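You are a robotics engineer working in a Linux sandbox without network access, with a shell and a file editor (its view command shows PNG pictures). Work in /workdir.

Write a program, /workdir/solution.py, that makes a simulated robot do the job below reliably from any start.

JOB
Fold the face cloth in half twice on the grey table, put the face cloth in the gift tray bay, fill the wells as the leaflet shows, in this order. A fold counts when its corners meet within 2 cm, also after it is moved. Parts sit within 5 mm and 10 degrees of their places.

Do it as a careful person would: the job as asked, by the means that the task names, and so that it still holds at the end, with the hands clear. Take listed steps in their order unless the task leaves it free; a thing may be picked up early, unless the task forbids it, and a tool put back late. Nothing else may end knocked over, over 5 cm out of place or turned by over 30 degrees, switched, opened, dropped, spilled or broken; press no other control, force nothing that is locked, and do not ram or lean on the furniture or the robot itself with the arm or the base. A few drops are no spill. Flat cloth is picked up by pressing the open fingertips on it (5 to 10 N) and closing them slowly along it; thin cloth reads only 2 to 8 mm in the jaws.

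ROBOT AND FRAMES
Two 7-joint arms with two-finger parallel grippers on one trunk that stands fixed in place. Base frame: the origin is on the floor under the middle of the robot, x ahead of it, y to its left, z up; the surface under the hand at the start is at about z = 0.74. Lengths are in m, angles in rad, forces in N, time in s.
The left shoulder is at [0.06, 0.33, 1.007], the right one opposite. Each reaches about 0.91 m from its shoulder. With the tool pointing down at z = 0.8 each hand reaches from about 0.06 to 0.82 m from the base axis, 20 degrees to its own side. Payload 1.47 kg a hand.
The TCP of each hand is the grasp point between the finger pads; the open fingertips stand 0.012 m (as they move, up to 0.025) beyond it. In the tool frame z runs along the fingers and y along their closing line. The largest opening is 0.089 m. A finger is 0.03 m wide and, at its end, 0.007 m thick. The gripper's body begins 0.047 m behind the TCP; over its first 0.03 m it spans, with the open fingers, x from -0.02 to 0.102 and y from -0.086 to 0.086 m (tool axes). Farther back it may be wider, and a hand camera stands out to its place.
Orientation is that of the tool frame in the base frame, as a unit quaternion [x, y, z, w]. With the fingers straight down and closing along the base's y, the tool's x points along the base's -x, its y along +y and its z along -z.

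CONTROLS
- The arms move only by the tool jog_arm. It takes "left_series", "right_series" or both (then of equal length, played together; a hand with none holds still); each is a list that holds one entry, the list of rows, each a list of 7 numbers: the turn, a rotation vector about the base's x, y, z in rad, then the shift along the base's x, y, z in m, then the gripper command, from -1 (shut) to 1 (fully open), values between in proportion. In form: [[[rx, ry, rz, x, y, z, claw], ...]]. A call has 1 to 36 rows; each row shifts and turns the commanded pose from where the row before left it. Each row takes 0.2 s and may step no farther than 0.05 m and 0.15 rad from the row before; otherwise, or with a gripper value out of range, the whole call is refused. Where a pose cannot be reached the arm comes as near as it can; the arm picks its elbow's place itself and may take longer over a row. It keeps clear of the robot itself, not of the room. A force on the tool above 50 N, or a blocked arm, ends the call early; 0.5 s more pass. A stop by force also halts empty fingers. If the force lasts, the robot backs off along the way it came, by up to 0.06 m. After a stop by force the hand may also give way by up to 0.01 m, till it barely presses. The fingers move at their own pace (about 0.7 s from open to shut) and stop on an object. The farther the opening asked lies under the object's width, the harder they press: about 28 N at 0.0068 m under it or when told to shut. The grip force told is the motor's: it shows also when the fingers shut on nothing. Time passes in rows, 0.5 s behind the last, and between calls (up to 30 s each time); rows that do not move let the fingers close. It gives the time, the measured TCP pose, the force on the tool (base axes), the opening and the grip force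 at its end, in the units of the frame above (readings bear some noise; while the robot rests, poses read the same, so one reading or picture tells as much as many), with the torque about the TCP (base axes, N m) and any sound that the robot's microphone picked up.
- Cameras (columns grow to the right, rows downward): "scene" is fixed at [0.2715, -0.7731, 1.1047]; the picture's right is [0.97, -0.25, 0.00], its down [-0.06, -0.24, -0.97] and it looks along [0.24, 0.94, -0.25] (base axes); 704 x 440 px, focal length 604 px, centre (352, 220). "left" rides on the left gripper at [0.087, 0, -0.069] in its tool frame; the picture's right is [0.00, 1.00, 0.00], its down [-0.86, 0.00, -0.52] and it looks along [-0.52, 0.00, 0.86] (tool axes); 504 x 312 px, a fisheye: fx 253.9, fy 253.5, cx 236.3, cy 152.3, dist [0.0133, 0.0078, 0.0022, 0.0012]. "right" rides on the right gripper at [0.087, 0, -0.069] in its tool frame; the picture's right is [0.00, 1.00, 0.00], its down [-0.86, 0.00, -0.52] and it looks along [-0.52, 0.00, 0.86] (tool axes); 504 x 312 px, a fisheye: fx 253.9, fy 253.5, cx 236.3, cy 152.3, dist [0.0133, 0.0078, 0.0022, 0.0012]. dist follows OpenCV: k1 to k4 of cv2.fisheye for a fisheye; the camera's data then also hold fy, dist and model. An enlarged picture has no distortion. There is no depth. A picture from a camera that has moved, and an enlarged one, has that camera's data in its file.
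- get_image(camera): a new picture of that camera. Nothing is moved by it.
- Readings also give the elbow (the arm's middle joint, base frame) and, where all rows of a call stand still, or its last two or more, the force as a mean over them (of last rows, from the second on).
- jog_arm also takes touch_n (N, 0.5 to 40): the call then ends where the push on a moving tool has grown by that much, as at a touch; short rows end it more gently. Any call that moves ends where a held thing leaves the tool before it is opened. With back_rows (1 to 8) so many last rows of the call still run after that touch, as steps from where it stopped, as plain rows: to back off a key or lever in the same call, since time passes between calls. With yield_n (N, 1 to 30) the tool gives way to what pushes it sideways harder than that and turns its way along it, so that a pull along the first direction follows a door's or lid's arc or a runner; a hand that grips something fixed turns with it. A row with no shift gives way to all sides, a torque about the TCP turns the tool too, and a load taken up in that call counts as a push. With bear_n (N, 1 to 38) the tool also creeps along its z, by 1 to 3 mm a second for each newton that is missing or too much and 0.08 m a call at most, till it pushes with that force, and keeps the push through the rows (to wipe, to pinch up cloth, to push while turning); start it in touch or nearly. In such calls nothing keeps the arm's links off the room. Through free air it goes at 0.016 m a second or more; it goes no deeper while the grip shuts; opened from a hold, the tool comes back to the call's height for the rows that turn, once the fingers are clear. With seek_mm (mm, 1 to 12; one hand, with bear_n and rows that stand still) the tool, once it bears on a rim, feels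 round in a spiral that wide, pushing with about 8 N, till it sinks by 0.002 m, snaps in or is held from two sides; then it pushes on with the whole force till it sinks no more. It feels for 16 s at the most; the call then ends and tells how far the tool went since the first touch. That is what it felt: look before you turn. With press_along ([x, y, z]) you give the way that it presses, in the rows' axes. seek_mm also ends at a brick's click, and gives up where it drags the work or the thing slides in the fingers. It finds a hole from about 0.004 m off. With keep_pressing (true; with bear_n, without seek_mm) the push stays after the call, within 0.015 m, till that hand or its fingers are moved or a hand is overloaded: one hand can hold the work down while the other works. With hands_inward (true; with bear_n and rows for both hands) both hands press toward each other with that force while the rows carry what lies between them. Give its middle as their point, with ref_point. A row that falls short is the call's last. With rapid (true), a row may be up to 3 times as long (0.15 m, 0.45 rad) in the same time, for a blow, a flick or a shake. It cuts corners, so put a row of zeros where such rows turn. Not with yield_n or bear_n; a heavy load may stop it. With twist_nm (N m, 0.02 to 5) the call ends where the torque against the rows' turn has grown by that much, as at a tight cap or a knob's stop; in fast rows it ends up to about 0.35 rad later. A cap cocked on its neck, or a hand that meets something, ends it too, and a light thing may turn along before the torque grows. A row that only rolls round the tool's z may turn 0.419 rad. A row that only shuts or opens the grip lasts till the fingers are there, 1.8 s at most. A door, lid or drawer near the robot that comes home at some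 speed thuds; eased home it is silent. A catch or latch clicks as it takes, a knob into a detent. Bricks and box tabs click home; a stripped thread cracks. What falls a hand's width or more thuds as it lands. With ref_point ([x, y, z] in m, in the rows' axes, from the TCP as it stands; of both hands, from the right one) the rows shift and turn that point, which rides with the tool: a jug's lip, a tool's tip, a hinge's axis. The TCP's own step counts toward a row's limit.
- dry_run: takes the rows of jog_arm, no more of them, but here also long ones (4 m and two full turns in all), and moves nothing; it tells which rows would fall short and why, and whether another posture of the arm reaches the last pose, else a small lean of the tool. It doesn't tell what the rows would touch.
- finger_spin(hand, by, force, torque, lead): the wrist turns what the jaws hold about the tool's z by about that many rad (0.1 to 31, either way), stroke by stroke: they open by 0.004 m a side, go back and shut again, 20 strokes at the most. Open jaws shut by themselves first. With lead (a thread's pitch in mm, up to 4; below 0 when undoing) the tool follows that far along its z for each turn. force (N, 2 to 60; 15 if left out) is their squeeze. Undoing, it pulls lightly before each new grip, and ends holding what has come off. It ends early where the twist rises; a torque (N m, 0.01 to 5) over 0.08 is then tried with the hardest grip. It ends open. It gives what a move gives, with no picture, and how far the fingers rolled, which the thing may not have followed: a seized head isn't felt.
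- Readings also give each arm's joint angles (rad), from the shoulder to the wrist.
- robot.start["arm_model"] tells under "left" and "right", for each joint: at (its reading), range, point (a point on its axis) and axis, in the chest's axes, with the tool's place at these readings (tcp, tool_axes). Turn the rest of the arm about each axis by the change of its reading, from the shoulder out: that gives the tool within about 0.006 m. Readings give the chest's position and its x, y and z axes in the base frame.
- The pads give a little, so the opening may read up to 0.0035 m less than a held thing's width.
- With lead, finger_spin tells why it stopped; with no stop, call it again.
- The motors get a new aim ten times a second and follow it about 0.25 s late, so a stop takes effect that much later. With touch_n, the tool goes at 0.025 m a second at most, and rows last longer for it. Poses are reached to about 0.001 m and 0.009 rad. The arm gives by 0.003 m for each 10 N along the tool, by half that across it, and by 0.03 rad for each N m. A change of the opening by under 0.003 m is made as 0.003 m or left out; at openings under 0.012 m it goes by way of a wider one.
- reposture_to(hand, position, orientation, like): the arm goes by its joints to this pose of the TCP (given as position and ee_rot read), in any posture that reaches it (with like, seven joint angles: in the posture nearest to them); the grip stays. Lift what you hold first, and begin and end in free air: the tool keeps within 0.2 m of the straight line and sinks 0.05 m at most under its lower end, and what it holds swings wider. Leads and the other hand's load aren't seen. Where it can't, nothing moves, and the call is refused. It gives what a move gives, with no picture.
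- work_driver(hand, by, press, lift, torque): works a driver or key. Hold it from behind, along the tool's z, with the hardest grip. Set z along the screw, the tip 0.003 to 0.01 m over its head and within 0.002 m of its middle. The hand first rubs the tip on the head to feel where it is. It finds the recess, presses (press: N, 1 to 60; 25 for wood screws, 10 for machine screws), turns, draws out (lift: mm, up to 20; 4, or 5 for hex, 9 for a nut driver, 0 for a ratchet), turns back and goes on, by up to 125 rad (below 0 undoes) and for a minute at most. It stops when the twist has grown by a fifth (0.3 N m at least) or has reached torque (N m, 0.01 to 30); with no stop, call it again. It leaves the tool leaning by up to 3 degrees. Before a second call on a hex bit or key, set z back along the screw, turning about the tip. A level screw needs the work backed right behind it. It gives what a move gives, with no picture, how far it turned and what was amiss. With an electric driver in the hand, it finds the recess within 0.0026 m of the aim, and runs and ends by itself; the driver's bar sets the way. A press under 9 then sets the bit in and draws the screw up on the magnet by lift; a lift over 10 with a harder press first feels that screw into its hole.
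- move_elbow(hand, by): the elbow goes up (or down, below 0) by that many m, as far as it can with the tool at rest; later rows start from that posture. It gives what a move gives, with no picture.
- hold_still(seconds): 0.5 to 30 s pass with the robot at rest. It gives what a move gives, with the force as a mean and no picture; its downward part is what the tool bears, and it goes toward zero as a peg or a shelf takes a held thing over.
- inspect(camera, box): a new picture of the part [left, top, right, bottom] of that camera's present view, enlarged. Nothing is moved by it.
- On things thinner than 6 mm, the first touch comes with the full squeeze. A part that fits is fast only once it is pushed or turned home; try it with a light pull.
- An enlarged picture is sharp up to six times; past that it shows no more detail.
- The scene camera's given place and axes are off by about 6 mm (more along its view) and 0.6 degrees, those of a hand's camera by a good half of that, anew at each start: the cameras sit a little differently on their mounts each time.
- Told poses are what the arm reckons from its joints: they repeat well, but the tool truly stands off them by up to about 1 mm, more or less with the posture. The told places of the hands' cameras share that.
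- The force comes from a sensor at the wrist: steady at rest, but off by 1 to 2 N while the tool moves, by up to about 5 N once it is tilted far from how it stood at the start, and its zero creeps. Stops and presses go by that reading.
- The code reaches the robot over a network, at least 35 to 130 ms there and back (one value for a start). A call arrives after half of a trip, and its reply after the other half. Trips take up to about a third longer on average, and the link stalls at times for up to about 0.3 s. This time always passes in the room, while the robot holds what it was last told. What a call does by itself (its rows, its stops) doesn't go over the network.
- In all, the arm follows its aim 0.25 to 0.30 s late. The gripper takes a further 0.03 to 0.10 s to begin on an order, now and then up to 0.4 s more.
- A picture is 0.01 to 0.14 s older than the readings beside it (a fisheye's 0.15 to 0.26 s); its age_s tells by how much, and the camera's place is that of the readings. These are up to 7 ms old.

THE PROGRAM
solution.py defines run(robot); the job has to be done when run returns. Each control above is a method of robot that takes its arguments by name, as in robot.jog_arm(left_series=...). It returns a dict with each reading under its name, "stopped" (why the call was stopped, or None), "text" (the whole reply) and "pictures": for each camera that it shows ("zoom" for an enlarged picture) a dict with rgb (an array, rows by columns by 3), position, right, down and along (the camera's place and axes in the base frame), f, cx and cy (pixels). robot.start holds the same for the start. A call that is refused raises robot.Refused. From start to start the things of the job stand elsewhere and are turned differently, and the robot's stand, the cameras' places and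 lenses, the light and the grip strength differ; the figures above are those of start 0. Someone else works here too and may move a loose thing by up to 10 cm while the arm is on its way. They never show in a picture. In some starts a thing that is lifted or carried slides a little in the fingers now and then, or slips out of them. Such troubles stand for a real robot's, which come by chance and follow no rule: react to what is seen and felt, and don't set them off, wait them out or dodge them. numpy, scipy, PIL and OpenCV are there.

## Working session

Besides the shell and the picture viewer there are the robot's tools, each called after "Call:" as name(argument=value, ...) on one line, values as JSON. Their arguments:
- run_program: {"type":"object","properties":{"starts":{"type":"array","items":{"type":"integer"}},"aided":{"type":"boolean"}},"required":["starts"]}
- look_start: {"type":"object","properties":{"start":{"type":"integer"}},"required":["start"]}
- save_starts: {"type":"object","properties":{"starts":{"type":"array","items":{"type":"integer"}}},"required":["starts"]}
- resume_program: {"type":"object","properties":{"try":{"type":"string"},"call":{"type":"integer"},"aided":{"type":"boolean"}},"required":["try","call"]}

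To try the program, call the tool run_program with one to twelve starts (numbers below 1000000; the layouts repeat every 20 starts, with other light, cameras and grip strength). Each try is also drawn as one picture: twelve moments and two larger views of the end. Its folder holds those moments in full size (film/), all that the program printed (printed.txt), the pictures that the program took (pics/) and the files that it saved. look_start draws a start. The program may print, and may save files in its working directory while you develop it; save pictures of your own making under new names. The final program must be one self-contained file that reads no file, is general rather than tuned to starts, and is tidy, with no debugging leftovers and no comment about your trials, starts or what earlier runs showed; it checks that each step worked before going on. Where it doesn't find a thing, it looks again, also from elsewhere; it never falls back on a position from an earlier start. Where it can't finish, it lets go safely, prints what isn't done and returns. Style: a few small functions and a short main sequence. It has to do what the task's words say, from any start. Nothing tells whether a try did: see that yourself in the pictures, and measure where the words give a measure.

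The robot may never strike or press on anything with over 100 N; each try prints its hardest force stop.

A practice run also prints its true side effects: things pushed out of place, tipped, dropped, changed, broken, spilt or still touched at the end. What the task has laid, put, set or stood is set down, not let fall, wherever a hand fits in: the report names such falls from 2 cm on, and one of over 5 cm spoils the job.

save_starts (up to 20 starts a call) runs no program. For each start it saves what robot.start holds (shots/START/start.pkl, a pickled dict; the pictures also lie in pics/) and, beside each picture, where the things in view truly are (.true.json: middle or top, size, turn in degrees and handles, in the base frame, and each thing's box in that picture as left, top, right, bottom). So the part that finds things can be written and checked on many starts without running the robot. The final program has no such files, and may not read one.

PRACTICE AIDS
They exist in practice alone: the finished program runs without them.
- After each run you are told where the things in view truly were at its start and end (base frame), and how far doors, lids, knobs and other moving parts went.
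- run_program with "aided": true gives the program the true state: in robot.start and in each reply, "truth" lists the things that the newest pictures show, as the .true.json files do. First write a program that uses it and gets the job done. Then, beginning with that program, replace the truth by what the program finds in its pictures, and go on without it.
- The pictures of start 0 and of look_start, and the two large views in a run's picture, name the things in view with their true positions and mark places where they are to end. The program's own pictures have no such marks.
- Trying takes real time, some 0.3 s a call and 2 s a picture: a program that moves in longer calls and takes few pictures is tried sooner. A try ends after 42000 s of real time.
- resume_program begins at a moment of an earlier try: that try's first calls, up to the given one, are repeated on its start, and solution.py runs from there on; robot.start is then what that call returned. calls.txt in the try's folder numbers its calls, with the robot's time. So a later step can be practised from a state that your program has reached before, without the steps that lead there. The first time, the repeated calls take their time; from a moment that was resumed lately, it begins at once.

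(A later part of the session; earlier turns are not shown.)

```bash
cd /workdir; cat src/a_head.py src/b_arms.py src/c_see.py
```

```text
"""Folds the face cloth twice, lays it in the gift tray's bay and fills the wells.

Lengths are in m and angles in degrees, in the base frame. Everything is found with the hand cameras.
"""
from collections import namedtuple
from contextlib import suppress
from itertools import permutations

import cv2
import numpy as np
from scipy.ndimage import gaussian_filter1d, maximum_filter1d
from scipy.optimize import least_squares
from scipy.spatial import KDTree
from scipy.spatial.transform import Rotation

MM = 0.001
TABLE = 0.74
UP = np.array([0.0, 0.0, 1.0])
OPEN = 0.0888
SHOULDER = {"left": np.array([0.06, 0.33, 1.007]), "right": np.array([0.06, -0.33, 1.007])}

Shape = namedtuple("Shape", "width height top")  # top: the radius of the circle that its top shows
SOAP, VIAL, BALM = Shape(0.038, 0.025, 0.0178), Shape(0.025, 0.068, 0.0085), Shape(0.018, 0.064, 0.009)
SOAP_HUES = {"red": -5, "orange": 16, "yellow": 50, "green": 130, "blue": 221, "purple": 257}

# The tray's frame lies amid the six large wells, with y toward the bay. The wells are in the leaflet's order.
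Well = namedtuple("Well", "kind shape at")
WELLS = [
    Well("red", SOAP, (-0.060, 0.0275)), Well("orange", SOAP, (0.0, 0.0275)), Well("yellow", SOAP, (0.060, 0.0275)),
    Well("green", SOAP, (-0.060, -0.0275)), Well("blue", SOAP, (0.0, -0.0275)), Well("purple", SOAP, (0.060, -0.0275)),
    Well("vial", VIAL, (0.074, -0.0767)), Well("vial", VIAL, (0.034, -0.0767)),
    Well("balm", BALM, (-0.004, -0.0767)), Well("balm", BALM, (-0.040, -0.0767)), Well("balm", BALM, (-0.076, -0.0767)),
]
SHAPES = {well.kind: well.shape for well in WELLS}
TRAY_MIDDLE, TRAY_HALF = (0.0, 0.0715), (0.1, 0.175)
BAY_MIDDLE = (0.0, 0.149)
FLOOR, FOAM, WALL = TABLE + 0.004, TABLE + 0.016, TABLE + 0.024


class Trouble(Exception):
    """A step cannot be done."""


# ---------------------------------------------------------------- geometry

def unit(v):
    return v / np.linalg.norm(v, axis=-1, keepdims=True)


def dist(a, b):
    return np.linalg.norm(np.subtract(a, b), axis=-1)


def heading(v):
    return np.degrees(np.arctan2(v[1], v[0]))


def toward(angle):
    return np.stack([np.cos(np.radians(angle)), np.sin(np.radians(angle))], -1)


def wrap(angle):
    return (angle + 180) % 360 - 180


def cross(a, b):
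    return a[..., 0] * b[..., 1] - a[..., 1] * b[..., 0]


def at_height(xy, z):
    xy = np.asarray(xy, float)
    return np.concatenate([xy, np.full(xy.shape[:-1] + (1,), z)], -1)


def on_tray(tray, local):
    """Base-frame place of points given in the frame of a tray (x, y, angle)."""
    local = np.asarray(local, float)
    return tray[:2] + local[..., :1] * toward(tray[2]) + local[..., 1:] * toward(tray[2] + 90)


def off_tray(tray, xy):
    """How far points lie outside the tray; below 0 inside it."""
    d = xy - on_tray(tray, TRAY_MIDDLE)
    return np.maximum(abs(d @ toward(tray[2])) - TRAY_HALF[0], abs(d @ toward(tray[2] + 90)) - TRAY_HALF[1])


def rims(radius, length, axis=UP):
    """Points on the two ends of a cylinder, from its middle."""
    ring = Rotation.align_vectors(axis, UP)[0].apply(at_height(radius * toward(np.arange(0, 360, 30.0)), 0))
    return np.r_[ring - length / 2 * axis, ring + length / 2 * axis]


def tool(facing, lean=0.0, roll=0.0):
    """Fingers down, the camera toward `facing`; the fingers swung that way by `lean`, and to its right by `roll`."""
    return Rotation.from_euler("ZYX", [facing, -lean, -roll], degrees=True).as_matrix() @ np.diag([1.0, -1.0, -1.0])


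def facing_and_lean(turn):
    return np.array([wrap(heading(-turn[:2, 1]) - 90), np.degrees(np.arctan2(turn[2, 0], -turn[2, 2]))])


def tip_length(opening):
    """How far the fingertips stand beyond the TCP: they swing on links as the jaws move."""
    return np.sqrt(0.055 ** 2 - (opening / 2 - 0.0089) ** 2) - 0.030


def tips_at(xy, z, turn, opening=0.01):
    """The TCP that puts the middle of the fingertips over xy and their lowest edge at height z."""
    return at_height(xy, z + 0.015 * abs(turn[2, 0])) - turn[:, 2] * tip_length(opening)


def in_reach(hand, tcp, turn, spare=0.0):
    wrist = tcp - 0.247 * turn[:, 2] - SHOULDER[hand]
    along = wrist @ turn[:, 2]
    return np.hypot(along, np.linalg.norm(wrist - along * turn[:, 2]) - 0.076) < 0.617 - spare


def least_lean(hand, xy, z, facing):
    """The least lean with which the fingertips reach a place, or 90."""
    for lean in range(75):
        turn = tool(facing, lean)
        if in_reach(hand, tips_at(xy, z, turn), turn):
            return lean
    return 90


def fingers_at(xy, height, turn, opening=None):
    """The Via that puts the lowest edge of the fingertips over xy, at a height above the table."""
    low_edge = 0.012 * unit(turn[:2, 0]) * (turn[2, 0] > 0.15)
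    return Via(tips_at(xy + low_edge, TABLE + height, turn, opening or 0.01), turn, opening)


def reaching(hand, xy, height, facing, lean=0):
    """A turn of the hand, leaning at least by `lean`, in which it reaches a place."""
    return tool(facing, max(lean, least_lean(hand, xy + 0.012 * toward(facing), TABLE + height, facing)))


def outward(hand, xy):
    return heading(xy[:2] - SHOULDER[hand][:2])


def within_reach(hand, via, point, spare=0.0):
    """A Via swung about a point toward the shoulder, no farther than is needed to reach it."""
    for angle in np.radians(np.arange(0, 50, 2)):
        swing = Rotation.from_rotvec(angle * at_height(toward(outward(hand, point) - 90), 0)).as_matrix()
        swung = Via(point + swing @ (via.tcp - point), swing @ via.turn, via.opening)
        if in_reach(hand, swung.tcp, swung.turn, spare):
            break
    return swung


# ---------------------------------------------------------------- arms and cameras

# A point of a hand's way; what is None stays as it is.
Via = namedtuple("Via", "tcp turn opening", defaults=(None, None, None))
REST = {"left": Via((0.36, 0.46, 1.05), tool(10, 10)), "right": Via((0.45, -0.43, 1.1), tool(-10, 10))}
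MIDDLE_FACING = {"left": -60, "right": 50}


class Arms:
    def __init__(self, robot):
        self.robot, self.now = robot, robot.start
        self.asked = {hand: min(self.width(hand), OPEN) for hand in SHOULDER}
        self.mount = {hand: np.zeros(6) for hand in SHOULDER}
        self.lens = {}
        for hand in SHOULDER:
            picture, (tcp, turn) = robot.start["pictures"][hand], self.pose(hand)
            self.lens[hand] = dict(picture, position=(np.array(picture["position"]) - tcp) @ turn,
                                   axes=turn.T @ camera_axes(picture), cast=colour_cast(picture["rgb"]))

    def pose(self, hand):
        return np.array(self.now[hand + "_position"]), Rotation.from_quat(self.now[hand + "_ee_rot"]).as_matrix()

    def width(self, hand):
        return self.now[hand + "_width"]

    def move(self, ways, step=0.045, swing=0.14, **options):
        """Takes each hand along its list of Vias, together. Tells whether the call was stopped."""
        state = {hand: Via(*self.pose(hand), self.asked[hand]) for hand in ways}
        rows = {hand: [] for hand in ways}
        for vias in zip(*ways.values()):
            legs = {}
            for hand, via in zip(ways, vias):
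                old = state[hand]
                new = state[hand] = Via(*(o if n is None else n for o, n in zip(old, via)))
                legs[hand] = np.r_[Rotation.from_matrix(new.turn @ old.turn.T).as_rotvec(), np.subtract(new.tcp, old.tcp)]
            count = 1 + int(max(max(dist(leg[:3], 0) / swing, dist(leg[3:], 0) / step) for leg in legs.values()))
            for hand, leg in legs.items():
                rows[hand] += [[*leg / count, state[hand].opening / OPEN * 2 - 1]] * count
        for first in range(0, len(rows[hand]), 36):
            series = {hand + "_series": [np.array(rows[hand][first:first + 36]).tolist()] for hand in ways}
            self.now = self.robot.jog_arm(**series, **options)
            if self.now["stopped"]:
                break
        self.asked.update({hand: state[hand].opening for hand in ways})
        return bool(self.now["stopped"])

    def glide(self, ways):
        """A brisk move through free air. The wrist turns the way that keeps it off its stop."""
        legs = {hand: [self.halfway(hand, via), via, Via()] for hand, via in ways.items()}
        if self.move(legs, step=0.08, swing=0.3, rapid=True):
            raise Trouble("a hand was stopped on its way: " + self.now["stopped"])

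    def halfway(self, hand, via):
        tcp, turn = self.pose(hand)
        goal = Via(*(o if n is None else n for o, n in zip((tcp, turn, None), via)))
        facings, leans = np.transpose([facing_and_lean(turn), facing_and_lean(goal.turn)])
        facings = wrap(facings - MIDDLE_FACING[hand]) + MIDDLE_FACING[hand]
        return Via((tcp + goal.tcp) / 2, tool(facings.mean(), leans.mean()), via.opening)

    def arrived(self, hand, via):
        tcp, turn = self.pose(hand)
        return dist(tcp, via.tcp) < 0.015 and (via.turn is None or dist(turn, via.turn).max() < 0.1)

    def wound_up(self, hand):
        """Whether the shoulder is about to run into its stop as the arm reaches out."""
        swivel, lift = self.now[hand + "_joint angles"][:2]
        return lift < 0 and abs(swivel) > 2.6

    def approach(self, ways):
        """Brings hands to their Vias; an arm that gets stuck goes on in another posture. Tells whether they got there."""
        self.glide(ways)
        for hand, via in ways.items():
            if self.wound_up(hand) or not self.arrived(hand, via):
                self.reposture(hand, via)
                self.glide({hand: via})
        return all(self.arrived(hand, via) for hand, via in ways.items())

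    def travel(self, **ways):
        if not self.approach(ways):
            raise Trouble("a hand cannot reach its place")

    def reposture(self, hand, via):
        """Backs off and goes above a Via, or else to rest, in the posture from which the arm stretches out freely."""
        (tcp, turn), side = self.pose(hand), np.sign(SHOULDER[hand][1])
        self.glide({hand: Via(tcp + 0.08 * unit(SHOULDER[hand] + UP - tcp))})
        high = Via(at_height(via.tcp[:2], max(via.tcp[2], TABLE + 0.17)), turn if via.turn is None else via.turn)
        for goal in (within_reach(hand, high, high.tcp, 0.02), REST[hand]):
            with suppress(self.robot.Refused):
                self.now = self.robot.reposture_to(hand=hand, position=list(goal.tcp), like=[-side, 0.5, side, 2, 0, 1, 0],
                                                   orientation=Rotation.from_matrix(goal.turn).as_quat().tolist())
                return

    def picture(self, hand, point, radius):
        """An undistorted picture of what lies within about `radius` of a point, taken once the arm is at rest."""
        self.now = self.robot.hold_still(seconds=0.5)
        (tcp, turn), lens = self.pose(hand), self.lens[hand]
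        ray = ((point - tcp) @ turn - lens["position"]) @ lens["axes"]
        middle = np.array([lens["cx"], lens["cy"]]) + lens["f"] * np.arccos(unit(ray)[2]) * unit(ray[:2])
        half = lens["f"] * np.arctan(radius / dist(ray, 0))
        size = np.array(lens["rgb"].shape[1::-1])
        box = np.r_[np.clip(middle - half, 0, size - 40), np.clip(middle + half, 40, size)]
        picture = self.robot.inspect(camera=hand, box=[int(v) for v in box])["pictures"]["zoom"]
        picture = dict(picture, hand=hand, axes=camera_axes(picture), body=turn @ lens["axes"],
                       rgb=without_cast(picture["rgb"], lens["cast"]))
        return without_fingers(remounted(picture, self.mount[hand]), tcp, turn, self.width(hand))

    def look(self, hand, point, facing, distance, radius, lean=22, slant=0, aside=0):
        """A picture of a point. The line of sight is `slant` off straight down toward `facing`, and `aside` to its right."""
        turn, camera = tool(facing, lean), point - distance * tool(facing, slant, aside)[:, 2]
        self.approach({hand: within_reach(hand, Via(camera - turn @ self.lens[hand]["position"], turn), point, 0.012)})
        return self.picture(hand, point, radius)


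# ---------------------------------------------------------------- pictures

def camera_axes(picture):
    return np.array([picture["right"], picture["down"], picture["along"]], float).T


def colour_cast(rgb):
    """The tint that a camera gives to grey things, from a wide view of the mostly grey room."""
    rgb = rgb[(rgb.min(2) > 40) & (rgb.max(2) < 240)].astype(np.float32)
    tint = rgb / rgb.mean(1, keepdims=True)
    cast = np.median(tint, 0)
    for _ in range(3):
        cast = np.median(tint[dist(tint, cast) < 0.12], 0)
    return cast


def without_cast(rgb, cast):
    return np.minimum(cv2.GaussianBlur(rgb.astype(np.float32), (0, 0), 1.0) / cast, 255 / cast.max())


def without(picture, bodies):
    """The picture with nan where it shows some convex bodies, each given by points."""
    hidden = np.zeros(picture["rgb"].shape[:2], np.uint8)
    for body in bodies:
        cv2.fillConvexPoly(hidden, cv2.convexHull(np.clip(pixels(picture, body), -2e4, 2e4).astype(np.int32)), 1)
    return dict(picture, rgb=np.where(hidden[..., None], np.float32("nan"), picture["rgb"]))


def without_fingers(picture, tcp, turn, opening):
    finger = np.array([[x, opening / 2 + y, tip_length(opening) - back] for x in (-0.02, 0.02)
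                       for back, y in ((-0.004, -0.004), (-0.004, 0.012), (0.06, -0.004), (0.06, 0.04))])
    return without(picture, [tcp + (finger * [1, side, 1]) @ turn.T for side in (-1, 1)])


def remounted(picture, error):
    """The picture with its camera shifted and turned on the mount by `error`."""
    body = picture["body"]
    return dict(picture, position=picture["position"] + body @ error[:3],
                axes=Rotation.from_rotvec(body @ error[3:]).as_matrix() @ picture["axes"])


def pixels(picture, points):
    seen = (points - picture["position"]) @ picture["axes"]
    return picture["f"] * seen[..., :2] / np.maximum(seen[..., 2:], 1e-4) + [picture["cx"], picture["cy"]]


def places(picture, uv, z):
    rays = at_height((uv - [picture["cx"], picture["cy"]]) / picture["f"], 1.0) @ picture["axes"].T
    return (picture["position"] + rays * (z - picture["position"][2]) / rays[..., 2:])[..., :2]


def colours(picture, xy, z):
    """The colours seen at a sheet of points at height z; nan outside the picture."""
    uv = pixels(picture, at_height(xy, z)).astype(np.float32)
    return cv2.remap(picture["rgb"], uv[..., 0], uv[..., 1], cv2.INTER_LINEAR, borderValue=(np.nan,) * 3)


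def grid(middle, half):
    low, high = np.subtract(middle, half), np.add(middle, half)
    return np.stack(np.meshgrid(*(np.arange(a, b, MM) for a, b in zip(low, high)), indexing="ij"), -1)


def roundness(pictures, xy, z, radius):
    """For each point of a grid, how well (up to 1) the pictures show a level circle round it at height z."""
    total, count = 0, 0
    for picture in pictures:
        dx, dy = np.gradient(colours(picture, xy, z), axis=(0, 1))
        edge = ((dx + 1j * dy) ** 2).sum(2)
        count, edge = count + np.isfinite(edge), np.nan_to_num(edge)
        total = total + edge / (abs(edge) + 60)
    edge = total / np.maximum(count, min(2, len(pictures)))
    span = np.arange(-int(radius / MM) - 4, int(radius / MM) + 5)
    offset = span[:, None] + 1j * span
    ring = np.exp(-0.5 * ((abs(offset) - radius / MM) / 1.1) ** 2)
    ring = ring / ring.sum() * np.exp(2j * np.angle(offset))
    return cv2.filter2D(edge.real, -1, ring.real) + cv2.filter2D(edge.imag, -1, ring.imag)


def tints(pictures, xy, z):
    """Hue, saturation and brightness that each picture shows at a grid of points at height z."""
    seen = [colours(picture, xy, z) for picture in pictures]
    return [(np.isfinite(rgb[..., 0]), *cv2.split(cv2.cvtColor(np.nan_to_num(rgb), cv2.COLOR_RGB2HSV))) for rgb in seen]


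def share(sheets, radius, test):
    """For each point of the grid, the share of a ring round it whose tints pass a test."""
    passed = sum(shown & test(*hsv) for shown, *hsv in sheets) / np.maximum(sum(shown for shown, *_ in sheets), min(2, len(sheets)))
    span = np.arange(-20, 21)
    ring = np.exp(-0.5 * (abs(span[:, None] + 1j * span) - radius / MM) ** 2)
    return cv2.filter2D(passed, -1, ring / ring.sum())


def peaks(score, xy, least):
    top = (score >= cv2.dilate(score, np.ones((25, 25)))) & (score > least)
    return xy[top][np.argsort(-score[top])]


RAYS = np.arange(0, 360, 6.0)


def border(picture, middle, z, radius):
    """For each ray from a middle, the distance, near `radius`, at which the colour outside ends; or None."""
    radii = np.arange(radius + 4 * MM, radius - 4 * MM, -0.2 * MM)
    seen = np.log(colours(picture, middle + toward(RAYS)[:, None] * radii[:, None], z) + 10)
    if np.isnan(seen).any():
        return None
    change = dist(seen, seen[:, :5].mean(1, keepdims=True))
    return radii[(change > np.minimum(0.5 * change.max(1, keepdims=True), 0.3)).argmax(1)]


def circle(picture, middle, z, radius):
    """The exact middle of a level circle near `middle`, or None."""
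    terms = np.c_[toward(RAYS), np.ones(len(RAYS))]
    for _ in range(3):
        edge, kept = border(picture, middle, z, radius), np.ones(len(RAYS), bool)
        if edge is None:
            return None
        for _ in range(4):
            fit = np.linalg.lstsq(terms[kept], edge[kept], rcond=None)[0]
            miss = abs(terms @ fit - edge)
            kept = miss < max(0.5 * MM, 2 * np.median(miss))
        middle = middle + fit[:2]
    return middle if np.median(miss) < 0.2 * MM + 0.03 * radius and abs(fit[2] - radius) < 2 * MM else None
```

```bash
cd /workdir; cat src/d_scene.py src/e_parts.py src/z_main.py
```

```text
# ---------------------------------------------------------------- tray, table and parts

Part = namedtuple("Part", "kind at lobe", defaults=(None,))  # lobe: the heading of one of a soap's twelve lobes
CLOSE = 0.2  # parts and wells are sighted from the same distance, so that what is left of the camera's error cancels


def well_circle(well, filled):
    """Height and radius of the circle that a well shows: its rim, or the top of its part."""
    return (FLOOR + well.shape.height, well.shape.top) if filled else (FOAM, well.shape.width / 2 + 0.7 * MM)


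def find_tray(picture, near, within, filled=()):
    """The tray's (x, y, angle) from the pattern of its wells, or None. Given a rough angle, half of them will do."""
    xy = grid(near[:2], within + 0.12)
    circles = [well_circle(well, well in filled) for well in WELLS]
    scores = {c: roundness([picture], xy, *c) for c in set(circles)}
    lenient = {c: cv2.dilate(score, np.ones((3, 3))) for c, score in scores.items()}
    local = np.array([well.at for well in WELLS])
    angles = np.arange(0, 360, 1.5) if len(near) == 2 else near[2] + np.arange(-30, 31, 1.0)
    needed = 10 if len(near) == 2 else 5
    best, tray = 0, None
    for anchor in (1, 4):
        offsets = local - local[anchor]
        turned = offsets[:, :1, None] * toward(angles) + offsets[:, 1:, None] * toward(angles + 90)
        for start in peaks(scores[circles[anchor]], xy, 0.25)[:20]:
            cells = np.clip(np.rint((start + turned - xy[0, 0]) / MM).astype(int), 0, np.array(xy.shape[:2]) - 1)
            seen = np.array([lenient[c][cell[:, 0], cell[:, 1]] for c, cell in zip(circles, cells)])
            fits = seen.mean(0) * ((seen > 0.3).sum(0) >= needed)
            angle = angles[fits.argmax()]
            origin = on_tray(np.r_[start, angle], -local[anchor])
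            if fits.max() > best and abs(origin - near[:2]).max() < within:
                best, tray = fits.max(), np.r_[origin, wrap(angle)]
    return tray


def search_tray(arms, filled=()):
    for spot in ((0.62, -0.1), (0.55, 0.1), (0.55, -0.35), (0.7, -0.2), (0.4, -0.1)):
        picture = arms.look("right", at_height(spot, FOAM), 0, 0.42, 0.28, lean=30, slant=10)
        tray = find_tray(picture, spot, 0.22, filled)
        if tray is not None:
            return tray
    raise Trouble("the gift tray was not found")


def calibrate(arms, pictures, tray):
    """Finds how each camera really sits on its mount, from the wells' rims seen from several sides."""
    sightings = []
    for picture in pictures:
        seen = find_tray(picture, tray, 0.025)
        for well in WELLS if seen is not None else []:
            middle = circle(picture, on_tray(seen, well.at), *well_circle(well, False))
            if middle is not None:
                sightings.append((picture, well.at, pixels(picture, at_height(middle, FOAM))))

    def misfit(x):
        error = {"left": x[:6], "right": x[6:12]}
        misses = [pixels(remounted(p, error[p["hand"]]), at_height(on_tray(x[12:], at), FOAM)) - uv for p, at, uv in sightings]
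        return np.r_[2 * np.arcsinh(np.ravel(misses)), x[:12] / np.tile([0.003] * 2 + [0.005] * 4, 2)]

    x = least_squares(misfit, np.r_[np.zeros(12), tray], x_scale="jac").x
    arms.mount = {"left": x[:6], "right": x[6:12]}
    return x[12:]


def front_edge(pictures, tray, nearest):
    """The x of the table's front edge: the straight border just before the nearest part that all pictures agree on."""
    xy = grid((nearest - 0.04, tray[1] + 0.15), (0.04, 0.25))
    steps = [abs(np.gradient(np.log(colours(p, xy, TABLE).mean(2) + 10), axis=0)) for p in pictures]
    strength = np.ma.median(np.ma.median(np.ma.masked_invalid(steps), axis=2), axis=0).filled(0)
    return xy[gaussian_filter1d(strength, 1.5).argmax(), 0, 0]


def is_brown(hue, saturation, brightness):
    """The vials' brown, which is redder than the tray's card."""
    return (abs(wrap(hue - 11)) < 13) & (saturation > 0.28) & (brightness < 180)


def is_soap(kind, hue, saturation):
    return (abs(wrap(hue - SOAP_HUES[kind])) < 12) & (saturation > 0.3)


def find_parts(pictures, xy, least=0.42, ground=TABLE):
    """The upright parts within a grid, the clearest first: round tops of the right colour, or a vial's brown shoulder."""
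    soap, balm = (roundness(pictures, xy, ground + shape.height, shape.top) for shape in (SOAP, BALM))
    sides = tints(pictures, xy, ground + 0.018)
    scores = {kind: soap * (share(sides, 0.016, lambda h, s, v: is_soap(kind, h, s)) > 0.4) for kind in SOAP_HUES}
    tops = tints(pictures, xy, ground + 0.066)
    scores["balm"] = balm * (share(tops, 0.005, lambda h, s, v: (s < 0.2) & (v > 120)) > 0.75)
    shoulders = tints(pictures, xy, ground + 0.044)
    on, beside = (share(shoulders, radius, is_brown) for radius in (0.0105, 0.018))
    scores["vial"] = (1.5 * on - beside) * share(tops, 0.005, lambda h, s, v: (s < 0.25) | (v < 50))
    found = [(score[tuple(np.rint((at - xy[0, 0]) / MM).astype(int))] + (kind != "balm"), Part(kind, at))
             for kind, score in scores.items() for at in peaks(score, xy, least)]
    parts = []
    for _, part in sorted(found, key=lambda item: -item[0]):
        if all(dist(part.at, p.at) > (SHAPES[part.kind].width + SHAPES[p.kind].width) / 2 - 3 * MM for p in parts):
            parts.append(part)
    return parts


class Scene:
    """What is known of the table: tray, front edge, cloth, standing and fallen parts, filled wells, and where a part was lost."""

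    def __init__(self, arms):
        self.arms, self.filled, self.fallen, self.lost, self.cloth = arms, [], [], None, np.zeros((1, 2))
        arms.travel(left=REST["left"]._replace(opening=OPEN), right=Via(arms.pose("right")[0] + 0.03 * UP, None, OPEN))
        self.tray = search_tray(arms)
        pictures = self.overview()
        wells = at_height(on_tray(self.tray, (0, -0.02)), FOAM)
        close = [arms.look("right", wells, facing, CLOSE, 0.13) for facing in (90, 0, -90)]
        arms.travel(right=REST["right"])
        between = at_height(self.tray[:2] + [-0.08, 0.1], FOAM)
        pictures += [arms.look("left", between, facing, 0.42, 0.28, 35, 15) for facing in (-90, -10)]
        arms.travel(left=REST["left"])
        self.tray = calibrate(arms, pictures + close, self.tray)
        pictures = [remounted(picture, arms.mount[picture["hand"]]) for picture in pictures]
        self.front = self.tray[:2] + [-0.13, 0.17]
        self.note_parts(pictures)
        self.edge = front_edge(pictures, self.tray, min([part.at[0] for part in self.parts] + [self.tray[0] - 0.2]))

    def overview(self):
        """Three pictures of the table before the tray, from different sides."""
        views = (((-0.17, 0.20), 0, 22, 5), ((-0.17, 0.08), 170, 8, -20), ((-0.16, 0.02), 80, 22, 5))
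        return [self.arms.look("right", at_height(self.tray[:2] + shift, TABLE), facing, 0.4, 0.28, lean, slant)
                for shift, facing, lean, slant in views]

    def all_round(self, xy):
        """Three slanting pictures of a place. Near the robot the hand keeps to the side."""
        facing = outward("right", xy) if xy[0] > 0.5 else 75
        return [self.arms.look("right", at_height(xy, FOAM), facing, 0.28, 0.13, slant + 17, slant, aside)
                for slant, aside in ((-10, -24), (24, 0), (-10, 24))]

    def facing(self):
        """How the hand faces at the wells: across the tray, away from the robot."""
        return (self.tray[2] + 90) % 180 - 90

    def missing(self):
        """The kinds of the parts that neither stand on the table nor sit in their wells."""
        kinds = [well.kind for well in WELLS if well not in self.filled]
        for part in self.parts:
            kinds.remove(part.kind)
        return kinds

    def note_parts(self, pictures):
        self.parts = []
        for part in find_parts(pictures, grid(self.front, (0.2, 0.38))):
            if part.kind in self.missing() and off_tray(self.tray, part.at) > 0:
                self.parts.append(part)

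    def note_tray(self):
        self.arms.asked["right"] = OPEN
        picture = self.arms.look("right", at_height(self.tray[:2], FOAM), 0, 0.36, 0.24, 26, 5)
        tray = find_tray(picture, self.tray, 0.12, self.filled)
        self.tray = search_tray(self.arms, self.filled) if tray is None else tray

    def note_wells(self):
        """Sees which wells hold their part. One that is not known to be seated is tried with the fingertips."""
        middle = on_tray(self.tray, (0, -0.03))
        parts = find_parts(self.all_round(middle), grid(middle, 0.13), 0.3, FLOOR)
        seen = [well for well in WELLS if any(p.kind == well.kind and dist(p.at, on_tray(self.tray, well.at)) < 0.008 for p in parts)]
        self.filled = [well for well in seen if well in self.filled or press_home(self, well)]
        self.arms.asked["right"] = OPEN

    def note_cloth(self, outline):
        middle = outline.mean(0)
        self.cloth = np.vstack([middle + scale * (outline[::20] - middle) for scale in (0.85, 0.5, 0.15)])

    def standing(self):
        """Place, radius and top of each part, loose or in its well."""
        parts = [(p.at, SHAPES[p.kind], TABLE) for p in self.parts]
        parts += [(on_tray(self.tray, well.at), well.shape, FLOOR) for well in self.filled]
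        return [(at, shape.width / 2, ground + shape.height) for at, shape, ground in parts]

    def off_cloth(self, xy):
        return KDTree(self.cloth).query(xy)[0] - 0.015

    def obstacles(self, xy):
        """For each thing on the table, how far the places lie beside it, and the height of its top."""
        off = off_tray(self.tray, xy)
        things = [(off, FOAM), (np.maximum(off, -off - 0.004), WALL), (self.off_cloth(xy), TABLE + 0.04)]
        things += [(dist(xy, stray.middle[:2]) - 0.035, stray.middle[2] + 0.03) for stray in self.fallen]
        return things + [(dist(xy, at) - radius, top) for at, radius, top in self.standing()]

    def room(self, points):
        """The least gap between a set of points in space and the things on the table."""
        gaps = [np.maximum(beside, points[..., 2] - top) for beside, top in self.obstacles(points[..., :2])]
        return np.min(gaps, 0).min(-1)

# ---------------------------------------------------------------- moving the parts

def finger_points(turn, opening):
    """Points on the fingers, from the middle of their tips."""
    return [[x, side * (opening / 2 + out * (0.007 + 0.45 * up)), -up]
            for x in (-0.015, 0, 0.015) for side in (-1, 1) for out in (0, 1) for up in np.arange(0, 0.07, 0.015)] @ turn.T


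def grip_point(shape, turn):
    """Where the fingertips take a part, from its foot: by its top, clear of the foam, and a soap by their lower corner."""
    slope = turn[2, 0]
    ahead = min(0.03 * slope, 0.009) if shape is SOAP else 0.006 * slope
    return at_height(ahead * unit(turn[:2, 0]), max(shape.height - 0.0135, FOAM - FLOOR + MM + 0.015 * slope))


def load_points(shape, turn):
    """Points on the fingers and on the rim of their part as low as it can slide in them, from the middle of its foot."""
    tips = grip_point(shape, turn)
    return np.r_[tips + finger_points(turn, shape.width), rims(shape.width / 2, 0)[:12] + (tips[2] - shape.height) * UP]


def best_facing(scene, part, lean, opening):
    """The facing that reaches a part and leaves the fingers most room beside the other things; square to a soap's lobes."""
    def merit(facing):
        turn, shape = tool(facing, lean), SHAPES[part.kind]
        room = scene.room(at_height(part.at, TABLE) + grip_point(shape, turn) + finger_points(turn, opening))
        reached = in_reach("right", tips_at(part.at, TABLE + shape.height + 0.01, turn), turn)
        askew = 0 if part.lobe is None else abs((facing - part.lobe + 15) % 30 - 15)
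        return reached + min(room, 0.012) - 3e-5 * abs(facing) - 2e-4 * askew
    return max(range(-70, 121, 5), key=merit)


def lobe_heading(picture, at):
    edge = border(picture, at, TABLE + SOAP.height, SOAP.width / 2 - 0.7 * MM)
    return None if edge is None else heading(np.clip(edge - np.median(edge), -0.7 * MM, 0.7 * MM) @ toward(12 * RAYS)) / 12


def sight_part(scene, part, facing):
    """A part as it stands exactly, seen from straight above; None if it is not there."""
    shape = SHAPES[part.kind]
    top = TABLE + shape.height
    picture = scene.arms.look("right", at_height(part.at, top), facing, CLOSE, 0.06)
    xy = grid(part.at, 0.045)
    if shape is SOAP:
        seen = peaks(roundness([picture], xy, top, shape.top), xy, 0.3)
    else:
        seen = [p.at for p in find_parts([picture], xy, 0.3) if p.kind == part.kind]
    for at in seen:
        if dist(at, part.at) < 0.012:
            exact = circle(picture, at, top - 0.012 * (shape is VIAL), shape.width / 2 - 0.7 * MM * (shape is SOAP))
            at = at if exact is None else exact
            return Part(part.kind, at, lobe_heading(picture, at) if shape is SOAP else None)
    return None


def holds(arms, shape):
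    return 0.55 * shape.width < arms.width("right") < shape.width + 0.004


def pick(scene, part, lean):
    """Takes a part with the right hand. Gives the place of its foot in the tool frame, or None."""
    arms, shape = scene.arms, SHAPES[part.kind]
    opening = arms.asked["right"] = shape.width + 0.014
    scene.parts = [p for p in scene.parts if p is not part]
    part = sight_part(scene, part, best_facing(scene, part, lean, opening))
    if part is None:
        return None
    at, turn = part.at, tool(best_facing(scene, part, lean, opening), lean)
    grasp = at_height(at, TABLE) + grip_point(shape, turn) - turn[:, 2] * tip_length(shape.width)
    above = Via(at_height(grasp[:2], TABLE + 0.125), turn)
    arms.travel(right=above)
    arms.move({"right": [Via(grasp + 0.024 * UP), Via()]})
    if not arms.move({"right": [Via(grasp, turn)]}, touch_n=4):
        arms.move({"right": [Via(grasp, turn, 0.0), Via()]})
        if holds(arms, shape):
            tcp, turn = arms.pose("right")
            return (at_height(at, TABLE) - tcp) @ turn * [1, 0, 1]
    arms.move({"right": [Via(opening=opening), above]})
    scene.lost = at
    return None


def foot_at(foot, xy, z, turn):
    return Via(at_height(xy, z) - turn @ foot, turn)


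def foot_place(arms, foot):
    tcp, turn = arms.pose("right")
    return tcp + turn @ foot


def low_route(scene, points, start, end):
    """The lowest way for a load past all else, off the cloth and the brink; `points` are on the load and the fingers, a set for each step."""
    share = np.linspace(0, 1, len(points))[:, None]
    routes = []
    for bend in np.arange(-0.1, 0.11, 0.02):
        for skew in (0.6, 1, 1.7):
            line = start + share * (end - start) + bend * np.sin(np.pi * share ** skew) * toward(heading(end - start) + 90)
            tops = [np.where(beside < 0.008, top, TABLE) for beside, top in scene.obstacles(line[:, None] + points[..., :2])]
            z = maximum_filter1d((np.max(tops, 0) - points[..., 2]).max(1), 3) + 0.003
            risky = (line[1:-1, 0] < scene.edge + 0.05) | (scene.off_cloth(line[1:-1]) < 0.015)
            cost = dist(line[1:], line[:-1]) @ (z[1:] - TABLE + 0.02) + 0.0015 * risky.sum()
            routes.append((cost, np.c_[line, z]))
    return min(routes, key=lambda route: route[0])[1]


def follow(scene, shape, foot, way):
    """Moves the held part along a way. Tells whether it is still held; if not, notes where it was lost."""
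    arms, end = scene.arms, way[-1]
    stopped = arms.move({"right": [*way, Via()]}, step=0.03)
    if not stopped and not arms.arrived("right", end):
        arms.travel(right=Via(end.tcp + 0.08 * UP, end.turn))
        stopped = arms.move({"right": [end, Via()]}, step=0.03)
    if stopped or not holds(arms, shape):
        scene.lost = foot_place(arms, foot)[:2]
        return False
    return True


def turns_to(arms, turn, count):
    return [tool(*angles) for angles in np.linspace(facing_and_lean(arms.pose("right")[1]), facing_and_lean(turn), count)]


def carry(scene, shape, foot, xy, turn):
    """Brings the held part low over xy, where a slip does least harm. Tells whether it is still held."""
    start = foot_place(scene.arms, foot)[:2]
    turns = turns_to(scene.arms, turn, 5 + int(dist(start, xy) / 0.022))
    route = low_route(scene, np.array([load_points(shape, t) for t in turns]), start, xy)
    return follow(scene, shape, foot, [foot_at(foot, place[:2], place[2], t) for place, t in zip([route[0], *route], [turns[0], *turns])])


def let_go(arms, shape):
    tcp, _ = arms.pose("right")
    arms.move({"right": [Via(opening=shape.width + 0.007), Via(), Via(at_height(tcp[:2], TABLE + 0.12))]})


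def free_spot(scene, kind, near, lean, zone=None):
    """A roomy place for a part, out of a zone and not far from `near`; and the facing with which to set it down there."""
    xy = grid((scene.edge + 0.1, scene.tray[1] + 0.17), (0.065, 0.26))[::4, ::4].reshape(-1, 2)
    room = np.min([beside for beside, _ in scene.obstacles(xy)], 0)
    usable = (dist(xy, SHOULDER["right"][:2]) < 0.68 + 0.004 * lean) & (zone is None or zone(xy, SHAPES[kind]) > 0.006)
    spot = xy[(usable + np.minimum(room, 0.045) - 0.03 * dist(xy, near)).argmax()]
    return spot, best_facing(scene, Part(kind, spot), lean, SHAPES[kind].width + 0.007)


def set_down(scene, kind, foot, zone=None):
    """Stands the held part on a free spot of the table. Tells whether it got there."""
    arms, shape = scene.arms, SHAPES[kind]
    lean = facing_and_lean(arms.pose("right")[1])[1]
    xy, facing = free_spot(scene, kind, foot_place(arms, foot)[:2], lean, zone)
    arrived = carry(scene, shape, foot, xy, tool(facing, lean))
    if arrived:
        arms.move({"right": [foot_at(foot, xy, TABLE - 0.006, tool(facing, lean))]}, touch_n=3)
        scene.parts.append(Part(kind, xy))
    let_go(arms, shape)
    return arrived


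def in_way(scene, zone):
    """The parts within a zone. A zone is a function that tells how far out of it a shape stands at some places."""
    return [part for part in scene.parts if zone(part.at, SHAPES[part.kind]) < 0]


def clear_away(scene, zone):
    """Moves the parts out of a zone. Tells whether all went well."""
    for part in sorted(in_way(scene, zone), key=lambda part: part.at[1]):
        foot = pick(scene, part, max(10, least_lean("right", part.at, TABLE + 0.03, outward("right", part.at))))
        if foot is None or not set_down(scene, part.kind, foot, zone):
            return False
    return True


def sight_well(scene, well, facing):
    """Where an empty well lies exactly, after bringing the tray's place up to date; None if it is not seen there."""
    picture = scene.arms.look("right", at_height(on_tray(scene.tray, well.at), FOAM), facing, CLOSE, 0.13)
    tray = find_tray(picture, scene.tray, 0.025, scene.filled)
    if tray is None:
        return None
    scene.tray = tray
    return circle(picture, on_tray(tray, well.at), *well_circle(well, False))


def lower(arms, foot, xy, turn):
    """Lowers the held part over a place on the tray till it rests. Gives the height of its foot."""
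    over = foot_at(foot, xy, FOAM + 0.016, turn)
    arms.move({"right": [Via(at_height(arms.pose("right")[0][:2], over.tcp[2])), over, Via()]}, step=0.02)
    tcp, turn = arms.pose("right")
    over = tcp + at_height(xy - foot_place(arms, foot)[:2], -0.002)
    arms.move({"right": [Via(over, turn), Via(over - (FOAM + 0.016 - FLOOR) * UP)]}, touch_n=3)
    if foot_place(arms, foot)[2] > FLOOR + 0.004:
        arms.move({"right": [Via()] * 4}, bear_n=5, press_along=[0, 0, -1])
    return foot_place(arms, foot)[2]


def insert(arms, shape, foot, xy, turn):
    """Tries the held part on a well's middle and round it, till it sinks below where it meets the rim. Tells whether it is in."""
    rim = FOAM
    for shift in (0, *0.003 * toward(np.array([0, 180, 60, 240, 120, 300])), 0):
        height = lower(arms, foot, xy + shift, turn)
        rim = max(rim, height)
        if height < rim - 0.007 or not holds(arms, shape):
            return holds(arms, shape)
    return False


def press_home(scene, well):
    """Presses on the part in a well with the shut fingertips. Tells whether its top is at the height of a seated one."""
    arms, xy, top = scene.arms, on_tray(scene.tray, well.at), FLOOR - TABLE + well.shape.height
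    turn = reaching("right", xy, 0.1, scene.facing())
    above, seated = (fingers_at(xy, height, turn, 0.0) for height in (0.1, top))
    arms.travel(right=above)
    arms.move({"right": [Via(seated.tcp + 0.016 * UP), Via()]})
    arms.move({"right": [Via(seated.tcp - 0.008 * UP, turn)]}, touch_n=3)
    if arms.pose("right")[0][2] > seated.tcp[2] + 0.003:
        arms.move({"right": [Via()] * 4}, bear_n=8, press_along=[0, 0, -1])
    excess = arms.pose("right")[0][2] - seated.tcp[2]
    arms.move({"right": [above]})
    arms.asked["right"] = well.shape.width + 0.014
    return -0.005 < excess < 0.003


def fill(scene, well):
    """One attempt to bring a part into its well. Tells whether it is in."""
    arms, facing = scene.arms, scene.facing()
    parts = [p for p in scene.parts if p.kind == well.kind]
    xy = sight_well(scene, well, facing) if parts else None
    if xy is None:
        return False
    part = min(parts, key=lambda p: dist(p.at, xy))
    lean = max(least_lean("right", xy, FLOOR + 0.03, facing),
               least_lean("right", part.at, TABLE + 0.03, outward("right", part.at)))
    foot = pick(scene, part, lean)
    if foot is None:
        return False
    scene.lost = xy
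    arrived = carry(scene, well.shape, foot, xy, tool(facing, lean))
    inside = arrived and insert(arms, well.shape, foot, xy, tool(facing, lean))
    if arrived and not inside and holds(arms, well.shape):
        set_down(scene, well.kind, foot)
    else:
        let_go(arms, well.shape)
    if inside and press_home(scene, well):
        scene.filled.append(well)
    return well in scene.filled


# ---------------------------------------------------------------- the job

PATIENCE = 2400  # s; after that no more is spent on mishaps


def let_go_safely(arms):
    """Lowers what the hands hold till it rests, opens them and lifts them clear."""
    for hand in SHOULDER:
        if arms.asked[hand] == 0:
            arms.move({hand: [Via(at_height(arms.pose(hand)[0][:2], TABLE + 0.035))]}, touch_n=3)
            release(arms, [hand], max(0.04, arms.width(hand) + 0.01))
    for hand in SHOULDER:
        tcp, _ = arms.pose(hand)
        arms.move({hand: [Via(at_height(tcp[:2], max(tcp[2], TABLE + 0.2)))]})
    arms.move({hand: [arms.halfway(hand, REST[hand]), REST[hand]] for hand in SHOULDER})


def attempt(arms, step, *arguments):
    """Runs a step. If it runs into trouble, says so, lets go safely and gives None."""
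    try:
        return step(*arguments)
    except (Trouble, arms.robot.Refused) as trouble:
        print(f"{step.__name__}: {trouble}")
        let_go_safely(arms)
        return None


def fill_wells(scene):
    """Fills the wells in the leaflet's order, tidying up after each mishap, and checks them all at the end."""
    failures = dict.fromkeys(WELLS, 0)
    for _ in range(3):
        for well in WELLS:
            while well not in scene.filled and failures[well] < 5 and not attempt(scene.arms, fill, scene, well):
                failures[well] += 1
                if scene.arms.now["time"] < PATIENCE:
                    attempt(scene.arms, tidy_up, scene)
        attempt(scene.arms, scene.note_wells)
        if len(scene.filled) == len(WELLS):
            return


def run(robot):
    arms = Arms(robot)
    scene = attempt(arms, Scene, arms) or attempt(arms, Scene, arms)
    if scene is None:
        return print("Not done: nothing was begun, as the table could not be surveyed.")
    if not any(attempt(arms, cloth_into_bay, scene) for _ in range(2)):
        print("Not done: the face cloth does not lie folded in the bay.")
    fill_wells(scene)
    for well in WELLS:
        if well not in scene.filled:
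            print(f"Not done: a well lacks its part ({well.kind}).")
    let_go_safely(arms)
```

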